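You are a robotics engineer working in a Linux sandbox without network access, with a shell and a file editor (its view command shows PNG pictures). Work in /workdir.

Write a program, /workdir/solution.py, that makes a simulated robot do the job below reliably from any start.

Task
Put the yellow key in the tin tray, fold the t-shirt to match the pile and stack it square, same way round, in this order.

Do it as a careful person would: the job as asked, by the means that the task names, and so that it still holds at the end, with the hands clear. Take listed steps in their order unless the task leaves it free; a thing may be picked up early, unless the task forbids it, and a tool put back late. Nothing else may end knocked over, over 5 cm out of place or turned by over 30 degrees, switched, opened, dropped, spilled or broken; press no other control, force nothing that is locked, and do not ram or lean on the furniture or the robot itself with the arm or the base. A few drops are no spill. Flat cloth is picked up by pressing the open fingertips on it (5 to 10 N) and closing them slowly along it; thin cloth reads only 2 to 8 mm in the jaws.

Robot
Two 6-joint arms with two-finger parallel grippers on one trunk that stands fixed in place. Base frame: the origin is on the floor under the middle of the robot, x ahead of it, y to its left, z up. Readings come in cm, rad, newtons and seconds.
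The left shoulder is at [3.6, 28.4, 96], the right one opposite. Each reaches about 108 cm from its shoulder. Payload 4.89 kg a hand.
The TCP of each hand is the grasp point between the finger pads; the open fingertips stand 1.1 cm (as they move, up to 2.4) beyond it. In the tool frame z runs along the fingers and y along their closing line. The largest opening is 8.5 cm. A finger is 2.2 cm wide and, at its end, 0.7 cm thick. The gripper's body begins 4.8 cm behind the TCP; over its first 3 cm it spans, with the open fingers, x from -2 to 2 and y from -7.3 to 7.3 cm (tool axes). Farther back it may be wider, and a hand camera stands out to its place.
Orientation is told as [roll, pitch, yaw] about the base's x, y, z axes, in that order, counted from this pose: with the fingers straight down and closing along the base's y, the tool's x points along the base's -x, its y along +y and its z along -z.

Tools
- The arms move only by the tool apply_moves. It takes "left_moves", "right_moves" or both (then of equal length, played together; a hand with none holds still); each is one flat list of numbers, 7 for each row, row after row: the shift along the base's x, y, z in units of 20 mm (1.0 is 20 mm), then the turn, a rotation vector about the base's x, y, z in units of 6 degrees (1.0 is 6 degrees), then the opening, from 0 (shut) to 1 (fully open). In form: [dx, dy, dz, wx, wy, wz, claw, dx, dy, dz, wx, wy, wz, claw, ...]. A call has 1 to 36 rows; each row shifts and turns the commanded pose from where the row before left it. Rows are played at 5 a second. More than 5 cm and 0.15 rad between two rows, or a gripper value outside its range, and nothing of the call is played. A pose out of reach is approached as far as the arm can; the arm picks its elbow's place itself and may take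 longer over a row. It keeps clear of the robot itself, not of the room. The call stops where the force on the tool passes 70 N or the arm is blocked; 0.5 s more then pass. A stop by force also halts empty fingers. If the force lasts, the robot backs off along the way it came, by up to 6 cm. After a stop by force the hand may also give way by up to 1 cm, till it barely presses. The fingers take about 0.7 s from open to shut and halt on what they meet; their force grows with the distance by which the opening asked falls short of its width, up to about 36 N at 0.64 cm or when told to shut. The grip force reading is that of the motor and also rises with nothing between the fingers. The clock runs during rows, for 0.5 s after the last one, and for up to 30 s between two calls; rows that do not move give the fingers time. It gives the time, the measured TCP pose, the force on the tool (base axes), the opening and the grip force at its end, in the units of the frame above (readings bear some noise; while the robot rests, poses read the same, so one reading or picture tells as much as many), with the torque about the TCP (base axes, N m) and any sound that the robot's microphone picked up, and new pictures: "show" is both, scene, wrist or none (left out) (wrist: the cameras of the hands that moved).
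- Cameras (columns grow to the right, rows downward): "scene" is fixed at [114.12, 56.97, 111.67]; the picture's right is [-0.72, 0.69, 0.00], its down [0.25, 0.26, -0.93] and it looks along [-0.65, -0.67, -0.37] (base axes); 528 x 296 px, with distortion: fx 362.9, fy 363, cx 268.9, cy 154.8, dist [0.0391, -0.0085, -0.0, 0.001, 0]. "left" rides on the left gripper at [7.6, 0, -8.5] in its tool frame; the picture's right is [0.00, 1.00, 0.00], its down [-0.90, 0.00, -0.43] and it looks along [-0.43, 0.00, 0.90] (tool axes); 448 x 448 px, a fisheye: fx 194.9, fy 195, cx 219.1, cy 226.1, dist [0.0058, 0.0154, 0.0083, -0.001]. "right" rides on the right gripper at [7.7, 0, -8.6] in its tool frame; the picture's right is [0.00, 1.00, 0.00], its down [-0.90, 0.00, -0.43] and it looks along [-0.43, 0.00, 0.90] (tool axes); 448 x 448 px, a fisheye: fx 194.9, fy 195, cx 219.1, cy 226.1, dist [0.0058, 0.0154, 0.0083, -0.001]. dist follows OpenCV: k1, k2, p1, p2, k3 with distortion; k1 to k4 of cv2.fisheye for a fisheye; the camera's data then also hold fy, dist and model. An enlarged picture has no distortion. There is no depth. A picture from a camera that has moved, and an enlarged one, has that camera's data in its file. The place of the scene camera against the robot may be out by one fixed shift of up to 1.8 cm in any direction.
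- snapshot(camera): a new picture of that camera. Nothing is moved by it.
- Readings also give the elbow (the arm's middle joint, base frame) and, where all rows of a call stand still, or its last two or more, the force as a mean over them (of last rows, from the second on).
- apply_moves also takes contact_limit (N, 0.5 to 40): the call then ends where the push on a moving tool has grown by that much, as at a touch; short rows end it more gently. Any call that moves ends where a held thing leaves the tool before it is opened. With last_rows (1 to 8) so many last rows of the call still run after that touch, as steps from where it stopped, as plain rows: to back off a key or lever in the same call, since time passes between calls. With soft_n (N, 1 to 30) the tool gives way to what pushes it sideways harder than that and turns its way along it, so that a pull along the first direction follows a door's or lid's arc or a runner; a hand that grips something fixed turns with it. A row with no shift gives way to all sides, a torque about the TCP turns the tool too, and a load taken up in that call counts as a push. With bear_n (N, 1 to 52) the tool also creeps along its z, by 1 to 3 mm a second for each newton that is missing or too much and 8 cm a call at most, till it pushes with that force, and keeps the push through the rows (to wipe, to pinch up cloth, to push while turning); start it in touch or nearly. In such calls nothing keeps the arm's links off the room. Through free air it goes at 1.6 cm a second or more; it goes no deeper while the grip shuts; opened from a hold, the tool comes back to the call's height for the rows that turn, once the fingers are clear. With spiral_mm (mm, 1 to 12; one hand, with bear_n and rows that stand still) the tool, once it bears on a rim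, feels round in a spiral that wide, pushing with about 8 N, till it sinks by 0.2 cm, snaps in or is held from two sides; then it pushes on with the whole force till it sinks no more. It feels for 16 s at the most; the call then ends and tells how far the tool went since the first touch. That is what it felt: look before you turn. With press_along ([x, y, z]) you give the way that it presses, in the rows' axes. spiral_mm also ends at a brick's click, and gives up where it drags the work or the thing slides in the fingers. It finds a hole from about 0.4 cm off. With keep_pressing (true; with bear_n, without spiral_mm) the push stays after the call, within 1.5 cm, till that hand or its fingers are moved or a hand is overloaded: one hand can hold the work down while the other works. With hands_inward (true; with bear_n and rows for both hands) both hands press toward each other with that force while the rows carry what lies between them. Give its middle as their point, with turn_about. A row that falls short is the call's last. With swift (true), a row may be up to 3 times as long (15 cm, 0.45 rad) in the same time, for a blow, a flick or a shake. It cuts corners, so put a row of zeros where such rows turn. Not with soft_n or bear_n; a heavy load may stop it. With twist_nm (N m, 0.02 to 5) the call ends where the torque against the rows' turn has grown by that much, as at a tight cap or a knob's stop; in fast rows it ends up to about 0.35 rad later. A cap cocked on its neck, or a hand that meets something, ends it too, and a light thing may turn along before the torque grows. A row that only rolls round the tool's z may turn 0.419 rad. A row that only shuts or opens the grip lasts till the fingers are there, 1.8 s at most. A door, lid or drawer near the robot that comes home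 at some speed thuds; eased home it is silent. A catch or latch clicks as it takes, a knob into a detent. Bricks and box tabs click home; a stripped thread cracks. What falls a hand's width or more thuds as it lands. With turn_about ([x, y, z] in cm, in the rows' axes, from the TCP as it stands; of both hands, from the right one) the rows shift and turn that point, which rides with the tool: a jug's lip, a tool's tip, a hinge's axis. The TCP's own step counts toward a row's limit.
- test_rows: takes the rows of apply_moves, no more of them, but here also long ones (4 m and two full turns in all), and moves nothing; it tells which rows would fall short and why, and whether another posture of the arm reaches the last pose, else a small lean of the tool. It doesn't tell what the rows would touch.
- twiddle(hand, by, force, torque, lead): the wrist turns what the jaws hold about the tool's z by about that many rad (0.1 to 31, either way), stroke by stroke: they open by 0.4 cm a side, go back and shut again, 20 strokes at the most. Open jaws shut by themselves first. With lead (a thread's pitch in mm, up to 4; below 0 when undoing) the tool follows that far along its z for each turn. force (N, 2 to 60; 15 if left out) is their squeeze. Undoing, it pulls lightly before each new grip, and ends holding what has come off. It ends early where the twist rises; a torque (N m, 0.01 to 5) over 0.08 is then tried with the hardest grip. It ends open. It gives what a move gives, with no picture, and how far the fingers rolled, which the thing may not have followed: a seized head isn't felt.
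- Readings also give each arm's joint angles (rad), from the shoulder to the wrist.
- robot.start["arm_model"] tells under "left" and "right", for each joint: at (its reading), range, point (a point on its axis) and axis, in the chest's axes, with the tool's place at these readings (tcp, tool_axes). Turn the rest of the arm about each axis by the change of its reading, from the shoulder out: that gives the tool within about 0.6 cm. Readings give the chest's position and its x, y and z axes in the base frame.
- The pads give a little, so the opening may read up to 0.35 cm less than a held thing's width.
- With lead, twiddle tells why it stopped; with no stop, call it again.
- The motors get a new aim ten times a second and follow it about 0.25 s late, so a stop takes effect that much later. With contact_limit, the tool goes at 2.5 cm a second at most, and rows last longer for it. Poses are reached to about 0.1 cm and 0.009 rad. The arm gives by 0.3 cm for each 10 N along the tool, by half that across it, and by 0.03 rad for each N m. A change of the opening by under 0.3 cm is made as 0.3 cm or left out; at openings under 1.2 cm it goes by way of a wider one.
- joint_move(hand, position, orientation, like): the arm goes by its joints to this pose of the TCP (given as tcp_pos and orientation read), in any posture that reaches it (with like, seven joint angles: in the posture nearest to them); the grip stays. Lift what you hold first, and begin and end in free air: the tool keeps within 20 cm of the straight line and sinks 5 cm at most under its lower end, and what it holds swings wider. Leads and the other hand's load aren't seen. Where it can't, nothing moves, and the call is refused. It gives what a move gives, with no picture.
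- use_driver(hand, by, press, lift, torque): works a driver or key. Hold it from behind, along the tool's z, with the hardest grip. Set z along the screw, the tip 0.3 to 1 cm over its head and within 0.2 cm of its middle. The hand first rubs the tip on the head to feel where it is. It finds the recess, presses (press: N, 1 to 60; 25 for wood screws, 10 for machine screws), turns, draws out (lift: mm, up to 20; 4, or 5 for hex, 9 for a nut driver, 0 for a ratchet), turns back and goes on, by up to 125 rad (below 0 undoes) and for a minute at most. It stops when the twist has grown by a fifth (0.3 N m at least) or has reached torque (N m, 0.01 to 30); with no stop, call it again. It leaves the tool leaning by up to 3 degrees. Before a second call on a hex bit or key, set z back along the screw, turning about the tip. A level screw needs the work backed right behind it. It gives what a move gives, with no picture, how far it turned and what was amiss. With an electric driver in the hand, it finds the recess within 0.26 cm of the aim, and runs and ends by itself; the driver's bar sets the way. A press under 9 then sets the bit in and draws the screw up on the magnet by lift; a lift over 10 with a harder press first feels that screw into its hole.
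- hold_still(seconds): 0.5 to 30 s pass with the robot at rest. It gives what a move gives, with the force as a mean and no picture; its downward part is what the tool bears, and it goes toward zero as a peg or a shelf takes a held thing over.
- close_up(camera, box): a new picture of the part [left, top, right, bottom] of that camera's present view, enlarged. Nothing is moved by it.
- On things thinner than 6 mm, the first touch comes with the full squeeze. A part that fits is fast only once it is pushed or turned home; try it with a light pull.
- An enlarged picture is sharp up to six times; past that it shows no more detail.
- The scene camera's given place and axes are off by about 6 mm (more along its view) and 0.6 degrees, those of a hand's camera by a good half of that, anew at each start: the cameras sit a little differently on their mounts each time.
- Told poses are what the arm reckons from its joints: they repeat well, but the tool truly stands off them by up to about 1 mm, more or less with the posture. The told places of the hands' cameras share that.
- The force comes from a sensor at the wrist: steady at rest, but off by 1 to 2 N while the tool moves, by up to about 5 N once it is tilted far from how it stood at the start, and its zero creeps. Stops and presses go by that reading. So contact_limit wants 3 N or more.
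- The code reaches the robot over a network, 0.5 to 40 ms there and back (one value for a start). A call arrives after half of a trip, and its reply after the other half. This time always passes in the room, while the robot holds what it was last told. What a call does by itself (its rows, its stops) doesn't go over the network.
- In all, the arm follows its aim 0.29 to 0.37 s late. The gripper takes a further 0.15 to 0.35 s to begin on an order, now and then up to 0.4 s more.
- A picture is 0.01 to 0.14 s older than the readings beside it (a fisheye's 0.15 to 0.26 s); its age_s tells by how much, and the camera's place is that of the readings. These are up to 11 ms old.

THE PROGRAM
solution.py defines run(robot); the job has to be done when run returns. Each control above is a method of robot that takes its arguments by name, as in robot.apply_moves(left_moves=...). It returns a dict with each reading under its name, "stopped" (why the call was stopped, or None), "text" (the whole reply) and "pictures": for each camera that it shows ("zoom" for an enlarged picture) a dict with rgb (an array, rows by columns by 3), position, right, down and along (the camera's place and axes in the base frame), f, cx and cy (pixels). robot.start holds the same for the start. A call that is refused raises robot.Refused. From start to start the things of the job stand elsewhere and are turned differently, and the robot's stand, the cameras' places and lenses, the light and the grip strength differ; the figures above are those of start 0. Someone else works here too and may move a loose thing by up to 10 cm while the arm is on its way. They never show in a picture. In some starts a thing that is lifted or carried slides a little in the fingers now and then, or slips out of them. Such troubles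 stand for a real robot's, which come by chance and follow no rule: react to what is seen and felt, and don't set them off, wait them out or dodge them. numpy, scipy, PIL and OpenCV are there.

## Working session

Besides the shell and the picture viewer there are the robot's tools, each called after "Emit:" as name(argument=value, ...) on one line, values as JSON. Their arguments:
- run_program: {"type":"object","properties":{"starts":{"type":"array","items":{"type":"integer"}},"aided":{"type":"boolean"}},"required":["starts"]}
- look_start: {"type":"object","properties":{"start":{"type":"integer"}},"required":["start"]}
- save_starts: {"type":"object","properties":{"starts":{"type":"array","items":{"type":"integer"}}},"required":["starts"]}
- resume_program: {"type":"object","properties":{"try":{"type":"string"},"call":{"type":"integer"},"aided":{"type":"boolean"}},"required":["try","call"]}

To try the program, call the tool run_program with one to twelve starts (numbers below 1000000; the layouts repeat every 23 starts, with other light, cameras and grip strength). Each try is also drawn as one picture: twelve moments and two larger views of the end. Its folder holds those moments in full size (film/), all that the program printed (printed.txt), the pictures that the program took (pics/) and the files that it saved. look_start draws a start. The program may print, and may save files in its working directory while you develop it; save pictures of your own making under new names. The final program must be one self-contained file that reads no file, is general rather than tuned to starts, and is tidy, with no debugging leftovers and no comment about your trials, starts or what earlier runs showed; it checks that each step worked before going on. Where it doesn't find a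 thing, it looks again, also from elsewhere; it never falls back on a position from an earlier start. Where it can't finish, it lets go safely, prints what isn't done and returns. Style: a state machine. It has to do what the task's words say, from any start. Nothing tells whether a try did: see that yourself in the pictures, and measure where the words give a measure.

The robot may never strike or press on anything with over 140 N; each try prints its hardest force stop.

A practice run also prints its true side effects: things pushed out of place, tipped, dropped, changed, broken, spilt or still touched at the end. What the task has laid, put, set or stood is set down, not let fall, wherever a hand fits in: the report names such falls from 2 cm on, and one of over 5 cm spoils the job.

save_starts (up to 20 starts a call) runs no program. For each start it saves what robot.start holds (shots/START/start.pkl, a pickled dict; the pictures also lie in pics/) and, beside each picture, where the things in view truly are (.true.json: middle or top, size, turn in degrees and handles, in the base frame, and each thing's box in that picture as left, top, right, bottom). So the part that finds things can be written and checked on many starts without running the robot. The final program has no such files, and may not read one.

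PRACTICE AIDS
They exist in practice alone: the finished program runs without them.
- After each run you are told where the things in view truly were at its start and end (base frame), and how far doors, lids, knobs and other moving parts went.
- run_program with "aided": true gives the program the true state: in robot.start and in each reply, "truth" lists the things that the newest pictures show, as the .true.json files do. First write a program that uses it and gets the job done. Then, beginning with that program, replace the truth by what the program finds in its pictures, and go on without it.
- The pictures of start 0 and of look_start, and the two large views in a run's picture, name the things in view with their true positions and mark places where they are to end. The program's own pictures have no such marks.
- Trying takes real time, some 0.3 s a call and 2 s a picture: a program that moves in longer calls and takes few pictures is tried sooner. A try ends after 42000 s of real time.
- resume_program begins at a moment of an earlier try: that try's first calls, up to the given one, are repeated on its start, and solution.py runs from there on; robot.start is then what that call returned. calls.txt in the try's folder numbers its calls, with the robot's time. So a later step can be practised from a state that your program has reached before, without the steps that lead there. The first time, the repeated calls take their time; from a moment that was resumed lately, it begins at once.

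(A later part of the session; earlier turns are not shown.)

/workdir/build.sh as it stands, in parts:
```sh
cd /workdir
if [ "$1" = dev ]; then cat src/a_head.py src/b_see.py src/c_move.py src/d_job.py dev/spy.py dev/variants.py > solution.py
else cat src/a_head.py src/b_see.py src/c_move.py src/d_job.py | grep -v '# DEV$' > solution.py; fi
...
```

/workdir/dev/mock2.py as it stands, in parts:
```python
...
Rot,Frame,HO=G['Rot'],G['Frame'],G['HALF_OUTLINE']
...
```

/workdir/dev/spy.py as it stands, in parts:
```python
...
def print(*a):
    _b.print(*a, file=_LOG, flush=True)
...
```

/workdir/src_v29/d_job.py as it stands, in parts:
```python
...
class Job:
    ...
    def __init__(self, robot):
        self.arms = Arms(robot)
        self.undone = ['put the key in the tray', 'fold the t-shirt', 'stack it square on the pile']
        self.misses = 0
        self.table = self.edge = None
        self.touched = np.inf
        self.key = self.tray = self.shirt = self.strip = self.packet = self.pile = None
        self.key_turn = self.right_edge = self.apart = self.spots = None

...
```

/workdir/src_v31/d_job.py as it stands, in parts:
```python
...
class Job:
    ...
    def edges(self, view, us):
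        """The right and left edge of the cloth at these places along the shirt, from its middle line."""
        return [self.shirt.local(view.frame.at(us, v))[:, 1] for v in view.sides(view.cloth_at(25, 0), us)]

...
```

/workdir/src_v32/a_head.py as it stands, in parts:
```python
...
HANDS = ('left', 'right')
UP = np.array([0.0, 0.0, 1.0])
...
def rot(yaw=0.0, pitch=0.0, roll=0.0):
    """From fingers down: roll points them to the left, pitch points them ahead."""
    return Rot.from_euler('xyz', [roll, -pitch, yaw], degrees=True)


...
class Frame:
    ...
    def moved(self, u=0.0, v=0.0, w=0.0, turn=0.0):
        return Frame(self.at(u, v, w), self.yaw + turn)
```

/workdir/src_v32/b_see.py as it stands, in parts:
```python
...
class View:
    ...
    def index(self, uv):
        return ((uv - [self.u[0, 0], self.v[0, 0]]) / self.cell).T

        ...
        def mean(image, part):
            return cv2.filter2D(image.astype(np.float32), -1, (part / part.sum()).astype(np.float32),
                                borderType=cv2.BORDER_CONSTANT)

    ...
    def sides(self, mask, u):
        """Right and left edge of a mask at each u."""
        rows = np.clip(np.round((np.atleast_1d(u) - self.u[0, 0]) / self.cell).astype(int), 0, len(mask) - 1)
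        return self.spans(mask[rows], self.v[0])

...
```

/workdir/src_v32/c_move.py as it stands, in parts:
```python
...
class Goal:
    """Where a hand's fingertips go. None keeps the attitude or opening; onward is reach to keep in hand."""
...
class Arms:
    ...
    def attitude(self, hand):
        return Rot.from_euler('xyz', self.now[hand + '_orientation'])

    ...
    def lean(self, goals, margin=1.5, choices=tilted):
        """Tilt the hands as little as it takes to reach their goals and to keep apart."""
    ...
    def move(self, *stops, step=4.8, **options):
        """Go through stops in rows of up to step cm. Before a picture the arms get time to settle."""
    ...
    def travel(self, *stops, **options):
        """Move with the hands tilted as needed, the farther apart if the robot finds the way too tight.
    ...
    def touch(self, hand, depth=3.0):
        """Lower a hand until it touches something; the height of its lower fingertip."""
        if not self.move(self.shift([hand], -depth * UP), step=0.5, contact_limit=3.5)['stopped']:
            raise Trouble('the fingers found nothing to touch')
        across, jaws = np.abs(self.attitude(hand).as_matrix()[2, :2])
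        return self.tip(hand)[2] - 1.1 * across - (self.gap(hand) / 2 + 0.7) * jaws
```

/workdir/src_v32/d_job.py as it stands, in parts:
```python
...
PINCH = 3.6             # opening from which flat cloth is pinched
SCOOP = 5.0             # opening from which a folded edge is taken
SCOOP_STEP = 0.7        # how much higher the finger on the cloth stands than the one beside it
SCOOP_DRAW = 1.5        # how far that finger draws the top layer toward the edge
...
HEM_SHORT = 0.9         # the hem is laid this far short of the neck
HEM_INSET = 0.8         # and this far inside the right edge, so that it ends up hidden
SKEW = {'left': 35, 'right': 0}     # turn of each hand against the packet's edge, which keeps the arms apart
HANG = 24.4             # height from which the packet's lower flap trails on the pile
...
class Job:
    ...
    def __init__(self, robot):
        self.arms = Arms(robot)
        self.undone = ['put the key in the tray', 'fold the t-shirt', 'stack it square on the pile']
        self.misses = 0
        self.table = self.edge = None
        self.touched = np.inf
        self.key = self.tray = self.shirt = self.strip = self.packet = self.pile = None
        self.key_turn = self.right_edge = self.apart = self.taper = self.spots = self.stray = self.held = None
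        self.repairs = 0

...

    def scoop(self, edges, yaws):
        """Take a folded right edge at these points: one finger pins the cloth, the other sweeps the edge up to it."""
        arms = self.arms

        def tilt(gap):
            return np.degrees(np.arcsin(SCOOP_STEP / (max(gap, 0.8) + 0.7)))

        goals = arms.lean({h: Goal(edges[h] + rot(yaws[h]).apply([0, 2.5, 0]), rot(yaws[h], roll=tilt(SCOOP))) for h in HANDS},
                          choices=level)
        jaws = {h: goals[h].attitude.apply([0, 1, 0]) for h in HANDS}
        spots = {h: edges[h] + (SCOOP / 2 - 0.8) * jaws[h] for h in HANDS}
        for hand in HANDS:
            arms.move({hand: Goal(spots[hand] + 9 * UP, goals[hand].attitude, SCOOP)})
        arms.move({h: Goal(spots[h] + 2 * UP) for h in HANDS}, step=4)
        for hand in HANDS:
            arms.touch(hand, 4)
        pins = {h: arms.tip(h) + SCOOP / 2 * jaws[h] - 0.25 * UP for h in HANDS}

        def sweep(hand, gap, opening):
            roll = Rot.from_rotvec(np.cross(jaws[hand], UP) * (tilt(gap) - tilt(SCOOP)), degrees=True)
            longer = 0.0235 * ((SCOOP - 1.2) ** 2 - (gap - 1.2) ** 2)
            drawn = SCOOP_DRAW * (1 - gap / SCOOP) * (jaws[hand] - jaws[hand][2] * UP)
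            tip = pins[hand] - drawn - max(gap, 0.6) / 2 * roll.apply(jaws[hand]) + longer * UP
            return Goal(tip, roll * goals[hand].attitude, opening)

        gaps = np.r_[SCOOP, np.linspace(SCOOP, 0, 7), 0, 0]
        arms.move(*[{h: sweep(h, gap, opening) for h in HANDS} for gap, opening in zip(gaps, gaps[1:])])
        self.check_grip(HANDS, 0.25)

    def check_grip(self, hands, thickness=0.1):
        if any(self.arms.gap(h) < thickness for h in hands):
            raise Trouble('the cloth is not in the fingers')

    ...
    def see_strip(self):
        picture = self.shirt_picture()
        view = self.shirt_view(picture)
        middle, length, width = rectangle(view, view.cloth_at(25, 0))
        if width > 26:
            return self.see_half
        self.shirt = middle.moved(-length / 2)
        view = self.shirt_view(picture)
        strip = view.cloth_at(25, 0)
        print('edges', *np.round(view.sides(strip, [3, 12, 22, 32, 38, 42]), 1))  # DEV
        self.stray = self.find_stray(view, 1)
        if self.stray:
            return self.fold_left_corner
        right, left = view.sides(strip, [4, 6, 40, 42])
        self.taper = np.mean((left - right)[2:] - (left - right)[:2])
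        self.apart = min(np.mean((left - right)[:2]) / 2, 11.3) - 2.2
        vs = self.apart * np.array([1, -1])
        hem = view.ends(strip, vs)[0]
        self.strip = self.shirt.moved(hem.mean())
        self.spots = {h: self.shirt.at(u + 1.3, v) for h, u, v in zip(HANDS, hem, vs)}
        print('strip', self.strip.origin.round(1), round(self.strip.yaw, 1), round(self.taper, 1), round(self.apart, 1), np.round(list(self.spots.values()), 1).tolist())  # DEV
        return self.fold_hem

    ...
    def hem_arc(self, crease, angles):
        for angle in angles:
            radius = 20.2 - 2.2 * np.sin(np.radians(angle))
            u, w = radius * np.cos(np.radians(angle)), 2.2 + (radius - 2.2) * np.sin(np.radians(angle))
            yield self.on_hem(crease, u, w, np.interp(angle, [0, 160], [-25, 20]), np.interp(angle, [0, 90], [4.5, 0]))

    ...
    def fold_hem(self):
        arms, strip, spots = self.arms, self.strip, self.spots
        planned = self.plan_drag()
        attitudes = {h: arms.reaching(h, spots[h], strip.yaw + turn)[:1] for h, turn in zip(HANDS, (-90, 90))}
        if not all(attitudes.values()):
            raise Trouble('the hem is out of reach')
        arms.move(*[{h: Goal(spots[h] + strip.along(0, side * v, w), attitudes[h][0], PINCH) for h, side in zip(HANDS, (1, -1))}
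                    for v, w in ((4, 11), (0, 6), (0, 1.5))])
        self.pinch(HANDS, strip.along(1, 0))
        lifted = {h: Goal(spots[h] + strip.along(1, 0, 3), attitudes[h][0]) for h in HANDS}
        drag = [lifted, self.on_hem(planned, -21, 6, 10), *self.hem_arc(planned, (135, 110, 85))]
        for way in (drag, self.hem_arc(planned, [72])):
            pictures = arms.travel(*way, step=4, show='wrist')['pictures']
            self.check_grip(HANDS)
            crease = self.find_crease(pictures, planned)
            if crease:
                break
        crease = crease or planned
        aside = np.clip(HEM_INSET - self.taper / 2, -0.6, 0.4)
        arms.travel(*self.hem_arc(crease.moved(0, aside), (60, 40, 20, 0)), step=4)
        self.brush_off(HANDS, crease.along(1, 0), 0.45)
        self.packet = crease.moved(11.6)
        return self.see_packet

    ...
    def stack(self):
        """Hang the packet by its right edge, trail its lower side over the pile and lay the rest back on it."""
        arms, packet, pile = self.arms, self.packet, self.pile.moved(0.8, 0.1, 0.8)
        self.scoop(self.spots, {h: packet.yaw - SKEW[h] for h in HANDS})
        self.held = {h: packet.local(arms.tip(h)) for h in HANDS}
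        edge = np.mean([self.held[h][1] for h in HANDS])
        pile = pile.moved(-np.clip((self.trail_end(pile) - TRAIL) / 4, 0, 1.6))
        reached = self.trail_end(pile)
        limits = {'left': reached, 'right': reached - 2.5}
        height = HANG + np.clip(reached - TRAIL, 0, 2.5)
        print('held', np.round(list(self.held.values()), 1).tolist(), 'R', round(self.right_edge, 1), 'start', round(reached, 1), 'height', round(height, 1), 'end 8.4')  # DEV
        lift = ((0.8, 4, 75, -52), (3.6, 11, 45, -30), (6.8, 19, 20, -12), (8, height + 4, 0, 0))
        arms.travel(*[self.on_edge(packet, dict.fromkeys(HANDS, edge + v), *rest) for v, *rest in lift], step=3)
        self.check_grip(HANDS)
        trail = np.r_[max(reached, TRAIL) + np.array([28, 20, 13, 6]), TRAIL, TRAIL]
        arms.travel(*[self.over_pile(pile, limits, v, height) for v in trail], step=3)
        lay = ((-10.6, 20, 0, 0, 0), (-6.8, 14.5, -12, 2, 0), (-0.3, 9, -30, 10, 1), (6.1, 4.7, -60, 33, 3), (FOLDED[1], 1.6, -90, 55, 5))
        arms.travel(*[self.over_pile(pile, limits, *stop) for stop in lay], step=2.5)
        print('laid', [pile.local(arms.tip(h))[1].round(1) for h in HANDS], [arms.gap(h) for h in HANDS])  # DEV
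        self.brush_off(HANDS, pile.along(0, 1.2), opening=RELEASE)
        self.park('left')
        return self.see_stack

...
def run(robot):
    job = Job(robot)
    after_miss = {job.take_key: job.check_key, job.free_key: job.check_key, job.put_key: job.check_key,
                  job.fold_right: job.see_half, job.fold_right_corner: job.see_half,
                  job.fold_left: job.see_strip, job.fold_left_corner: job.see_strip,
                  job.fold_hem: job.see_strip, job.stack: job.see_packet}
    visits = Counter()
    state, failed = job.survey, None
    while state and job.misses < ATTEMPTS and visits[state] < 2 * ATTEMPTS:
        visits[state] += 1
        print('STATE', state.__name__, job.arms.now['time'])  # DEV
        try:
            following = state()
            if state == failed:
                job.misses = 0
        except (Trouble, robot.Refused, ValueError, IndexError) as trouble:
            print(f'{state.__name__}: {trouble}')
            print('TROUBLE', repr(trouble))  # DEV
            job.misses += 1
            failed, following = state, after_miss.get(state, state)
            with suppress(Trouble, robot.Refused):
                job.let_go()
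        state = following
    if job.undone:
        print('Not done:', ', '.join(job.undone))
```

View /workdir/view/b.png

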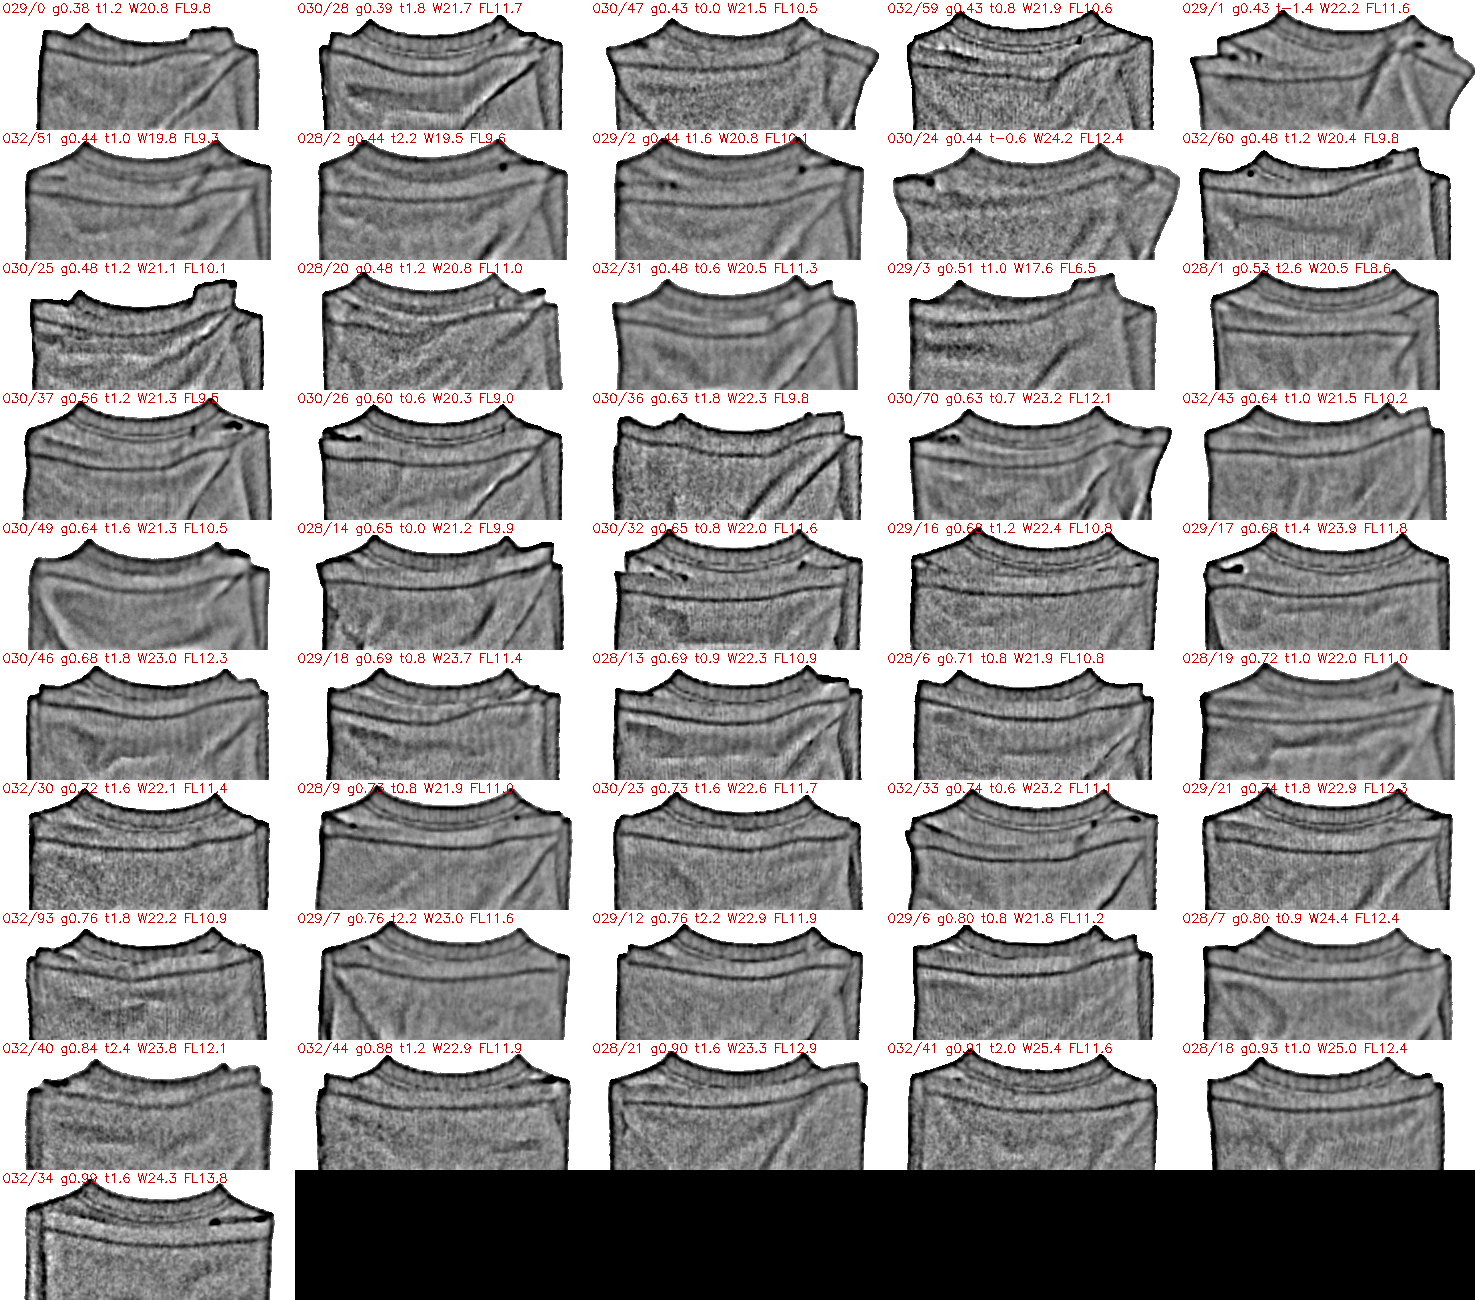

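```bash
cd /workdir; python3 dev/measure.py 032
```

```text
30 {} L [12.  11.8 11.4] R [-10.7 -10.8  -9.2] w 22.8 | true u -11.6 10.8 v -10.7 11.4 c [-0.7  0.4] neck [11.8 -1.1] top 81.9
31 {} L [18. 18. 18.] R [ -9.7 -11.   -9.6] w 29.1 | true u -12.2 13.0 v -9.2 11.3 c [0.1 2. ] neck [12.   1.2] top 82.9
33 {} L [10.1  9.6  9.4] R [-12.8 -12.4 -11.1] w 22.9 | true u -11.4 11.1 v -12.1 11.1 c [-0.1 -0.9] neck [12.2 -1.6] top 81.6
34 {} L [13.7 12.1 10.9] R [-10.4 -11.1  -9.6] w 24.8 | true u -11.0 10.9 v -10.5 13.8 c [0.1 1.1] neck [12.1  1.8] top 82.1
40 {} L [12.1 11.3 11. ] R [ -9.7 -12.  -11.7] w 24.3 | true u -11.4 9.2 v -11.6 12.1 c [-2.3  0.1] neck [9.7 1.5] top 81.9
41 {} L [11.3 11.2 11. ] R [-13.6 -12.  -12. ] w 24.9 | true u -10.6 9.3 v -13.8 11.6 c [-0.9 -0.7] neck [11.6 -0.8] top 81.9
43 {} L [10.7 10.5 10.4] R [-11.4 -11.4  -9.8] w 22.1 | true u -11.5 12.2 v -11.2 10.2 c [-0.4  0.2] neck [11.6 -1.2] top 82.0
44 {} L [11.7 11.  10.6] R [-11.9 -12.4 -12.1] w 24.1 | true u -10.5 11.1 v -11.9 11.9 c [-0.4 -0. ] neck [12.  1.] top 81.8
51 {} L [10.  10.6 11.1] R [-10.4 -11.3  -9.7] w 22.4 | true u -11.7 11.6 v -10.5 10.1 c [-1.3  0.5] neck [10.6 -1.3] top 82.1
59 {} L [10.7 10.4 10.8] R [-10.  -11.   -9.5] w 21.8 | true u -11.3 10.3 v -11.3 10.6 c [-1.1 -0.3] neck [11.7 -0.6] top 82.4
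60 {} L [10.1 10.5 10.2] R [-11.5 -11.6 -10.9] w 22.6 | true u -13.0 12.8 v -10.6 10.4 c [-1.1 -0.1] neck [10.6 -1.7] top 81.7
93 {} L [11.6 11.5 11.1] R [-11.  -10.8 -10.3] w 22.7 | true u -10.5 10.8 v -11.3 10.9 c [-0.6  0.2] neck [11.9  0.5] top 81.8
```

View /workdir/view/a.png

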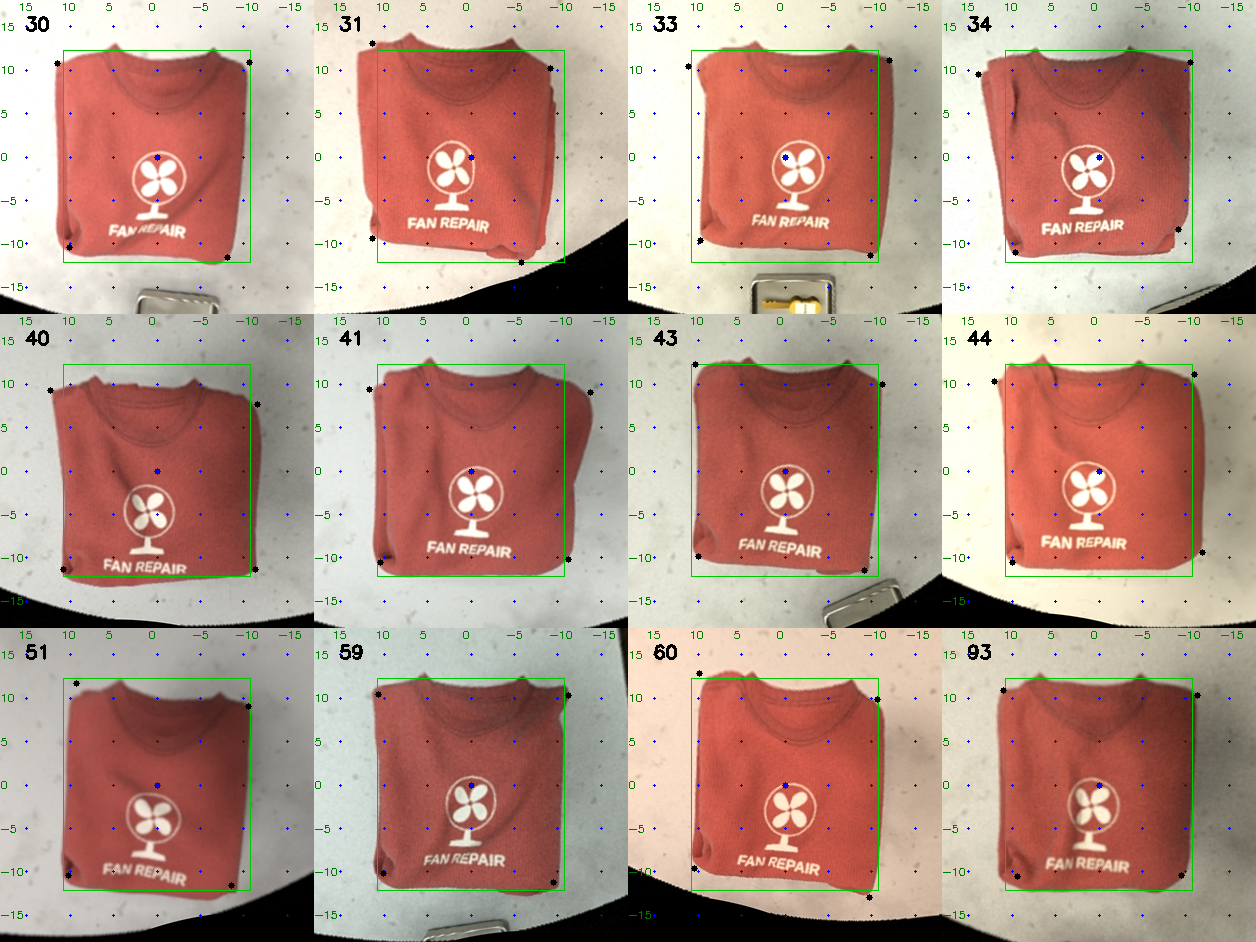

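```bash
cd /workdir; cat > dev/pileerr.py <<'E'
import sys, glob, re, numpy as np
for run in sys.argv[1:]:
  for d in sorted(glob.glob(f'runs/{run}_start*'),key=lambda d:int(d.split('start')[1])):
    n=int(d.split('start')[1]); t=open(d+'/log.txt').read()
    if 'STATE stack' not in t: continue
    T=[eval(x) for x in re.findall(r'TRUTH (.*)',t)]
    pile=max((x for x in T if x['name'].startswith('folded')),key=lambda x:x['centre'][2]); sh=[x for x in T if x['name']=='red t-shirt'][0]
    yaw=pile['yaw']+90; c,s=np.cos(np.radians(yaw)),np.sin(np.radians(yaw))
    loc=lambda p:(np.array(p)[...,:2]-pile['centre'][:2])@np.array([[c,-s],[s,c]])
    m=re.findall(r'pile Frame\(origin=array\(\[(.*?)\]\), yaw=np.float64\((.*?)\)\)',t)[-1]
    o=np.array(m[0].split(','),float)
    print(run,n,'L',n%23,pile['centre'][:2],round(yaw),'pile err',loc(o).round(1),round(float(m[1])-yaw,1),'shirt c',loc(sh['centre']).round(1),'neck',loc(sh['neck']).round(1),re.findall(r'start (\S+)',t)[-1], 'size',sh.get('size'), 'pile size', pile.get('size'))
E
python3 dev/pileerr.py 029 030 032; sed -n '/STATE see_packet/,/STATE measure/p' runs/032_start31/log.txt | cut -c1-330
```

```text
029 0 L 0 [91.4, -22.3] -2 pile err [-0.  -0.4] -1.0 shirt c [-1.2 -0.3] neck [10.8 -0.4] -11.0 size None pile size [21.5, 24.4, 2.1]
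029 1 L 1 [84.7, -17.7] 10 pile err [-0.1 -0.1] -0.2 shirt c [-2.2 -0.3] neck [11.5 -0.2] -11.0 size None pile size [21.5, 24.4, 2.1]
029 2 L 2 [81.7, -15.3] -11 pile err [-0.6 -0.2] -0.0 shirt c [-0.9  0. ] neck [11.4 -3.2] -11.0 size None pile size [21.5, 24.4, 2.1]
029 3 L 3 [83.1, -6.4] -10 pile err [-0.3 -0.3] -0.9 shirt c [-1.3 -0.6] neck [10.3 -2.6] -11.0 size None pile size [21.5, 24.4, 2.1]
029 6 L 6 [87.3, -18.0] -2 pile err [-0.3 -0.5] -0.5 shirt c [-0.5  0.2] neck [11.5 -0.1] -11.0 size None pile size [21.5, 24.4, 2.1]
029 7 L 7 [81.8, -16.7] 6 pile err [ 0.2 -0.4] -0.1 shirt c [-0.3 -0.1] neck [11.9  0.1] -11.0 size None pile size [21.5, 24.4, 2.1]
029 12 L 12 [87.0, -17.1] 10 pile err [-1.  -0.1] -0.7 shirt c [-1.6  0.6] neck [10.3  1.3] -11.0 size None pile size [21.5, 24.4, 2.1]
029 16 L 16 [80.1, -27.6] 14 pile err [-0.1 -0.3] -0.4 shirt c [-0.4 -0.4] neck [12.  -0.4] -11.0 size None pile size [21.5, 24.4, 2.1]
029 17 L 17 [93.7, -27.3] 6 pile err [-0.4 -0.1] -0.2 shirt c [-1.8 -0.3] neck [10.9  0.2] -7.0 size None pile size [21.5, 24.4, 2.1]
029 18 L 18 [90.1, -29.8] -1 pile err [ 0.1 -0.1] 0.3 shirt c [-1.6 -0.6] neck [10.7  0.6] -9.5 size None pile size [21.5, 24.4, 2.1]
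029 21 L 21 [90.8, -22.3] 10 pile err [-0.5  0.5] -0.1 shirt c [-0.7  0.2] neck [11.7 -0.2] -11.0 size None pile size [21.5, 24.4, 2.1]
030 23 L 0 [91.4, -22.3] -2 pile err [-0.1 -0.6] -0.2 shirt c [-0.2 -0.7] neck [12.1 -1.6] -11.0 size None pile size [21.5, 24.4, 2.1]
030 24 L 1 [84.7, -17.7] 10 pile err [-0.2 -0.5] -0.2 shirt c [-1.8 -0.6] neck [10.9 -2.6] -11.0 size None pile size [21.5, 24.4, 2.1]
030 25 L 2 [81.7, -15.3] -11 pile err [-0.7 -0.6] -0.1 shirt c [-1.5 -0.1] neck [10.  -1.6] -11.0 size None pile size [21.5, 24.4, 2.1]
030 26 L 3 [83.1, -6.4] -10 pile err [-0.4 -0.5] -0.5 shirt c [-1.  -0.4] neck [11.2 -1.8] -11.0 size None pile size [21.5, 24.4, 2.1]
030 28 L 5 [90.2, -9.7] -13 pile err [-0.1 -0. ] -0.8 shirt c [-1.1  1.1] neck [11.3  1.1] -11.0 size None pile size [21.5, 24.4, 2.1]
030 32 L 9 [86.9, -14.0] -18 pile err [-0.3  0.1] -0.3 shirt c [-0.3  1. ] neck [11.7  0. ] -11.0 size None pile size [21.5, 24.4, 2.1]
030 36 L 13 [92.1, -30.3] -8 pile err [-0.7 -0.8] -0.2 shirt c [-2.5 -1.4] neck [ 9.3 -1.2] -9.75 size None pile size [21.5, 24.4, 2.1]
030 37 L 14 [93.5, -16.5] 17 pile err [-0.1 -0.4] -0.2 shirt c [-0.5 -0.8] neck [12.  -1.5] -11.0 size None pile size [21.5, 24.4, 2.1]
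030 46 L 0 [91.4, -22.3] -2 pile err [-0.6 -0.3] -0.0 shirt c [-1.2  0.3] neck [11.   0.9] -11.0 size None pile size [21.5, 24.4, 2.1]
030 47 L 1 [84.7, -17.7] 10 pile err [-0.4  0.1] -0.6 shirt c [-2.7 -0. ] neck [10.  -1.8] -11.0 size None pile size [21.5, 24.4, 2.1]
030 49 L 3 [83.1, -6.4] -10 pile err [-0.5 -0.5] -0.5 shirt c [-1.2  0.1] neck [10.2 -1. ] -11.0 size None pile size [21.5, 24.4, 2.1]
030 70 L 1 [84.7, -17.7] 10 pile err [-0.3 -0. ] -0.0 shirt c [-2.3 -0.2] neck [10.8 -1.7] -11.0 size None pile size [21.5, 24.4, 2.1]
032 30 L 7 [81.8, -16.7] 6 pile err [-0.2  0.3] 0.1 shirt c [-0.7  0.4] neck [11.8 -1.1] -12.0 size None pile size [21.5, 24.4, 2.1]
032 31 L 8 [89.7, -9.4] -16 pile err [0.1 0. ] -0.1 shirt c [0.1 2. ] neck [12.   1.2] -12.0 size None pile size [21.5, 24.4, 2.1]
032 33 L 10 [85.2, -21.7] 0 pile err [ 0.1 -0.7] 0.3 shirt c [-0.1 -0.9] neck [12.2 -1.6] -12.0 size None pile size [21.5, 24.4, 2.1]
032 34 L 11 [85.4, -17.7] -20 pile err [-0.3 -0. ] 1.0 shirt c [0.1 1.1] neck [12.1  1.8] -12.0 size None pile size [21.5, 24.4, 2.1]
032 40 L 17 [93.7, -27.3] 5 pile err [-0.4 -0.1] 0.6 shirt c [-2.3  0.1] neck [9.7 1.5] -6.8 size None pile size [21.5, 24.4, 2.1]
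032 41 L 18 [90.1, -29.8] -1 pile err [-0.4 -0.3] -0.5 shirt c [-0.9 -0.7] neck [11.6 -0.8] -9.5 size None pile size [21.5, 24.4, 2.1]
032 43 L 20 [88.0, -24.8] -24 pile err [-0.2 -0.4] -0.3 shirt c [-0.4  0.2] neck [11.6 -1.2] -12.0 size None pile size [21.5, 24.4, 2.1]
032 44 L 21 [90.8, -22.3] 10 pile err [-0.2 -0.2] 0.0 shirt c [-0.4 -0. ] neck [12.  1.] -11.2 size None pile size [21.5, 24.4, 2.1]
032 51 L 5 [90.2, -9.7] -13 pile err [-0.8 -0.3] -0.9 shirt c [-1.3  0.5] neck [10.6 -1.3] -12.0 size None pile size [21.5, 24.4, 2.1]
032 59 L 13 [92.1, -30.3] -8 pile err [-0.2  0.1] 0.2 shirt c [-1.1 -0.3] neck [11.7 -0.6] -9.8 size None pile size [21.5, 24.4, 2.1]
032 60 L 14 [93.5, -16.5] 17 pile err [ 0.1 -0.4] 0.3 shirt c [-1.1 -0.1] neck [10.6 -1.7] -11.2 size None pile size [21.5, 24.4, 2.1]
032 93 L 1 [84.7, -17.7] 10 pile err [-0.5  0.3] 0.0 shirt c [-0.6  0.2] neck [11.9  0.5] -12.0 size None pile size [21.5, 24.4, 2.1]
STATE see_packet 82.1
  #36 t=85.9 real=8 l [76.3, 33.8, 97.1] o=[0, -10, 0] f=[0.5, 0.4, 0.1] gap=8.47 gf=0.1 | r [94.1, -8.3, 100.3] o=[0, -18, 0] f=[0.4, 0.2, -0.5] gap=8.47 gf=0.1   PIC
   top_z 77.8 c [69.6, 33.6, 75.2]
packet Frame(origin=array([70.24702434, 33.33088641, 74.17928417]), yaw=np.float64(-0.37579633249854777)) [24.1 20.6] pile Frame(origin=array([89.81766036, -9.40953604, 77.47928417]), yaw=np.float64(-16.102524247959323))
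STATE stack 85.9
  #37 t=87.7 real=4 l [60.7, 23.8, 85.7] o=[7, -8, -36] f=[0.2, 0.6, 0.7] gap=5.04 gf=0.0   
  #38 t=90.2 real=7 r [77.2, 24.4, 85.5] o=[7, -14, 3] f=[0.3, 0.0, -1.2] gap=4.95 gf=0.0   
  #39 t=91.2 real=14 l [60.8, 23.7, 78.7] o=[7, -8, -36] f=[0.2, 0.3, 1.2] gap=5.04 gf=0.0 | r [77.2, 24.4, 78.8] o=[7, -14, 3] f=[0.5, -0.2, -1.2] gap=4.95 gf=0.1   
  #40 t=93.0 real=65 l [60.8, 23.7, 76.7] o=[7, -8, -36] f=[-0.4, -0.3, 3.7] gap=5.04 gf=0.5 STOP stopped in row 7 (left hand): the force on the tool changed by as much as was asked; the c  
  #41 t=94.7 real=81 r [77.2, 24.4, 77.0] o=[7, -14, 3] f=[0.1, -0.6, 1.8] gap=4.99 gf=0.6 STOP stopped in row 6 (right hand): the force on the tool changed by as much as was asked; the   
  #42 t=97.7 real=178 l [60.8, 23.7, 76.8] o=[28, -7, -39] f=[4.0, 0.1, 5.3] gap=0.64 gf=29.5 | r [77.1, 24.4, 77.1] o=[28, -12, -2] f=[-2.0, -1.0, 3.4] gap=0.55 gf=27.2   
held [[-8.5, -9.0, 0.5], [7.4, -7.8, 0.9]] R 9.6 start -12.0 height 24.4 end 8.4
  #43 t=101.2 real=174 l [60.4, 32.9, 104.4] o=[0, -35, 0] f=[2.8, -0.3, 1.1] gap=0.59 gf=28.1 | r [76.6, 31.8, 104.2] o=[31, -27, -8] f=[-1.6, -0.8, -0.8] gap=0.53 gf=26.5   
  #44 t=108.0 real=280 l [77.9, -18.1, 104.6] o=[0, -35, -16] f=[2.5, 0.2, 1.6] gap=0.59 gf=28.2 | r [94.2, -22.3, 105.0] o=[3, -12, -17] f=[-0.3, 0.4, -1.4] gap=0.53 gf=26.7   
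  #45 t=112.6 real=249 l [84.6, 2.7, 81.9] o=[-35, 0, 19] f=[2.7, -2.0, 2.4] gap=0.59 gf=27.0 | r [98.5, -4.6, 82.0] o=[20, -27, -30] f=[-2.0, -1.6, 2.4] gap=0.48 gf=44.7   
laid [np.float64(9.0), np.float64(7.5)] [0.59, 0.48]
rise [0.1 0.1]
  #46 t=114.2 real=93 l [86.0, 8.0, 81.9] o=[-35, 0, 19] f=[0.3, -0.7, 1.6] gap=2.68 gf=0.0 | r [100.0, 0.6, 82.0] o=[20, -27, -30] f=[0.6, -0.5, 0.0] gap=2.68 gf=0.6   
  #47 t=115.4 real=40 l [84.0, 7.9, 89.0] o=[-35, 0, 19] f=[0.4, -0.7, 1.1] gap=2.68 gf=0.1 | r [98.0, 0.6, 89.0] o=[20, -27, -30] f=[0.2, -0.3, -1.2] gap=2.68 gf=0.1   
  #48 t=118.2 real=12 l [56.0, 48.0, 100.4] o=[0, 0, 0] f=[-0.1, -0.5, 0.3] gap=2.68 gf=0.2   
STATE see_stack 118.2
  #49 t=120.3 real=5 r [94.8, -8.4, 100.3] o=[4, -18, -1] f=[0.7, 0.1, -0.9] gap=8.47 gf=0.0   PIC
   top_z 82.9 c [90.4, -7.5, 79.3]
offset 2.2 outline [[-11.2, 12.4], [-9.2, 12.4]]
STATE measure 0
```

```bash
cd /workdir; python3 - <<'E'
import re
p='src/d_job.py'; s=open(p).read()
def rep(a,b,n=1):
    global s
    assert s.count(a)==n,(a,s.count(a)); s=s.replace(a,b)
rep("HEM_INSET = 0.8         # and this far inside the right edge, so that it ends up hidden\n",
    "HEM_ASIDE = 0.7         # and this far to the left, since the layers shift when the packet is turned over\n")
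rep("""        aside = np.clip(HEM_INSET - self.taper / 2, -0.6, 0.4)
        arms.travel(*self.hem_arc(crease.moved(0, aside), (60, 40, 20, 0)), step=4)
""","""        arms.travel(*self.hem_arc(crease.moved(0, HEM_ASIDE), (60, 40, 20, 0)), step=4)
""")
rep("""        right, left = view.sides(strip, [4, 6, 40, 42])
        self.taper = np.mean((left - right)[2:] - (left - right)[:2])
        self.apart = min(np.mean((left - right)[:2]) / 2, 11.3) - 2.2
""","""        right, left = view.sides(strip, [4, 6])
        self.apart = min(np.mean(left - right) / 2, 11.3) - 2.2
""")
rep("round(self.taper, 1), ","")
rep("self.apart = self.taper = self.spots","self.apart = self.spots")
rep("self.pile.moved(0.8, 0.1, 0.8)","self.pile.moved(1.0, 0.1, 0.8)")
rep("/ 4, 0, 1.6))","/ 4, 0, 1.0))")
a=s.index("    def scoop("); b=s.index("    def check_grip(")
s=s[:a]+'''    def scoop(self, edges, yaws):
        """Take a folded right edge at these points: one finger pins the cloth, the other sweeps the edge up to it."""
        arms, width = self.arms, SCOOP + min(self.misses, 2)

        def tilt(gap):
            return np.degrees(np.arcsin(SCOOP_STEP / (max(gap, 0.8) + 0.7)))

        goals = arms.lean({h: Goal(edges[h] + rot(yaws[h]).apply([0, 2.5, 0]), rot(yaws[h], roll=tilt(width))) for h in HANDS},
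                          choices=level)
        jaws = {h: goals[h].attitude.apply([0, 1, 0]) for h in HANDS}
        spots = {h: edges[h] + (width / 2 - 0.8) * jaws[h] for h in HANDS}
        for hand in HANDS:
            arms.move({hand: Goal(spots[hand] + 9 * UP, goals[hand].attitude, width)})
        arms.move({h: Goal(spots[h] + 2 * UP) for h in HANDS}, step=4)
        for hand in HANDS:
            arms.touch(hand, 4)
        pins = {h: arms.tip(h) + width / 2 * jaws[h] - 0.25 * UP for h in HANDS}

        def sweep(hand, gap, opening):
            roll = Rot.from_rotvec(np.cross(jaws[hand], UP) * (tilt(gap) - tilt(width)), degrees=True)
            longer = 0.0235 * ((width - 1.2) ** 2 - (gap - 1.2) ** 2)
            drawn = SCOOP_DRAW * (1 - gap / width) * (jaws[hand] - jaws[hand][2] * UP)
            tip = pins[hand] - drawn - max(gap, 0.6) / 2 * roll.apply(jaws[hand]) + longer * UP
            return Goal(tip, roll * goals[hand].attitude, opening)

        gaps = np.r_[width, np.linspace(width, 0, 7), 0, 0]
        arms.move(*[{h: sweep(h, gap, opening) for h in HANDS} for gap, opening in zip(gaps, gaps[1:])])
        self.check_grip(HANDS, 0.25)

'''+s[b:]
rep("SCOOP = 5.0             # opening from which a folded edge is taken\n","SCOOP = 5.0             # opening from which a folded edge is taken; wider after a miss\n")
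rep("            if state == failed:\n","            if state == failed or following not in visits:\n")
open(p,'w').write(s)
E
sh build.sh dev; python3 dev/mock2.py q 0 8 17 2>&1 | tail -12; for n in 30 59 34; do sed -n '/STATE fold_right/,/STATE see_packet/p' runs/032_start$n/log.txt | grep -oE "STATE \w+|gap=0\.[0-9]+" | tr '\n' ' '; echo; done
```

```text
0 t 105 {'reachl': (0.0, 35), 'cam': (3.3, 25), 'j6': (84.9, 49), 'x': (35.7, 57), 'reachr': (0.3, 72), 'apart': (0.7, 89)} ['[ 35.5 -25.    0. ] [  0. -34.  -1.] 25.0', '[37.3 26.   0. ] [0. 0. 4.] 27.0', 'start -12.0 height 24.4 end 8.4'] packet [72. 21.  4.]
8 t 105 {'reachl': (0.2, 36), 'cam': (6.0, 28), 'j6': (57.8, 58), 'x': (36.3, 58), 'reachr': (0.1, 56), 'apart': (1.7, 78)} ['[ 37.3 -26.    0. ] [  0. -20.  -4.] 27.0', '[37.3 26.   0. ] [  0. -16.   1.] 26.8', 'start -12.0 height 24.4 end 8.4'] packet [72. 34.  1.]
17 t 106 {'reachl': (0.1, 89), 'cam': (6.0, 25), 'j6': (75.8, 49), 'x': (31.5, 57), 'reachr': (0.7, 83), 'apart': (-0.3, 89)} ['[ 37.3 -26.    0. ] [  0. -22.  -4.] 27.0', '[37.3 26.   0. ] [ 0.  0. -4.] 26.8', 'start -5.5 height 26.9 end 8.4'] packet [67. 19.  1.]
STATE fold_right gap=0.29 gap=0.29 STATE see_half STATE fold_left gap=0.36 gap=0.32 STATE see_strip STATE fold_hem gap=0.29 gap=0.36 gap=0.29 gap=0.36 gap=0.29 gap=0.36 STATE see_packet 
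STATE fold_right gap=0.23 gap=0.23 STATE see_half STATE fold_left gap=0.29 gap=0.29 STATE see_strip STATE fold_hem gap=0.32 gap=0.35 gap=0.32 gap=0.29 gap=0.29 gap=0.29 STATE see_packet 
STATE fold_right gap=0.35 gap=0.32 STATE see_half STATE fold_left gap=0.35 gap=0.32 STATE see_strip STATE fold_hem gap=0.32 gap=0.32 gap=0.29 gap=0.29 gap=0.29 gap=0.32 STATE see_packet 
```

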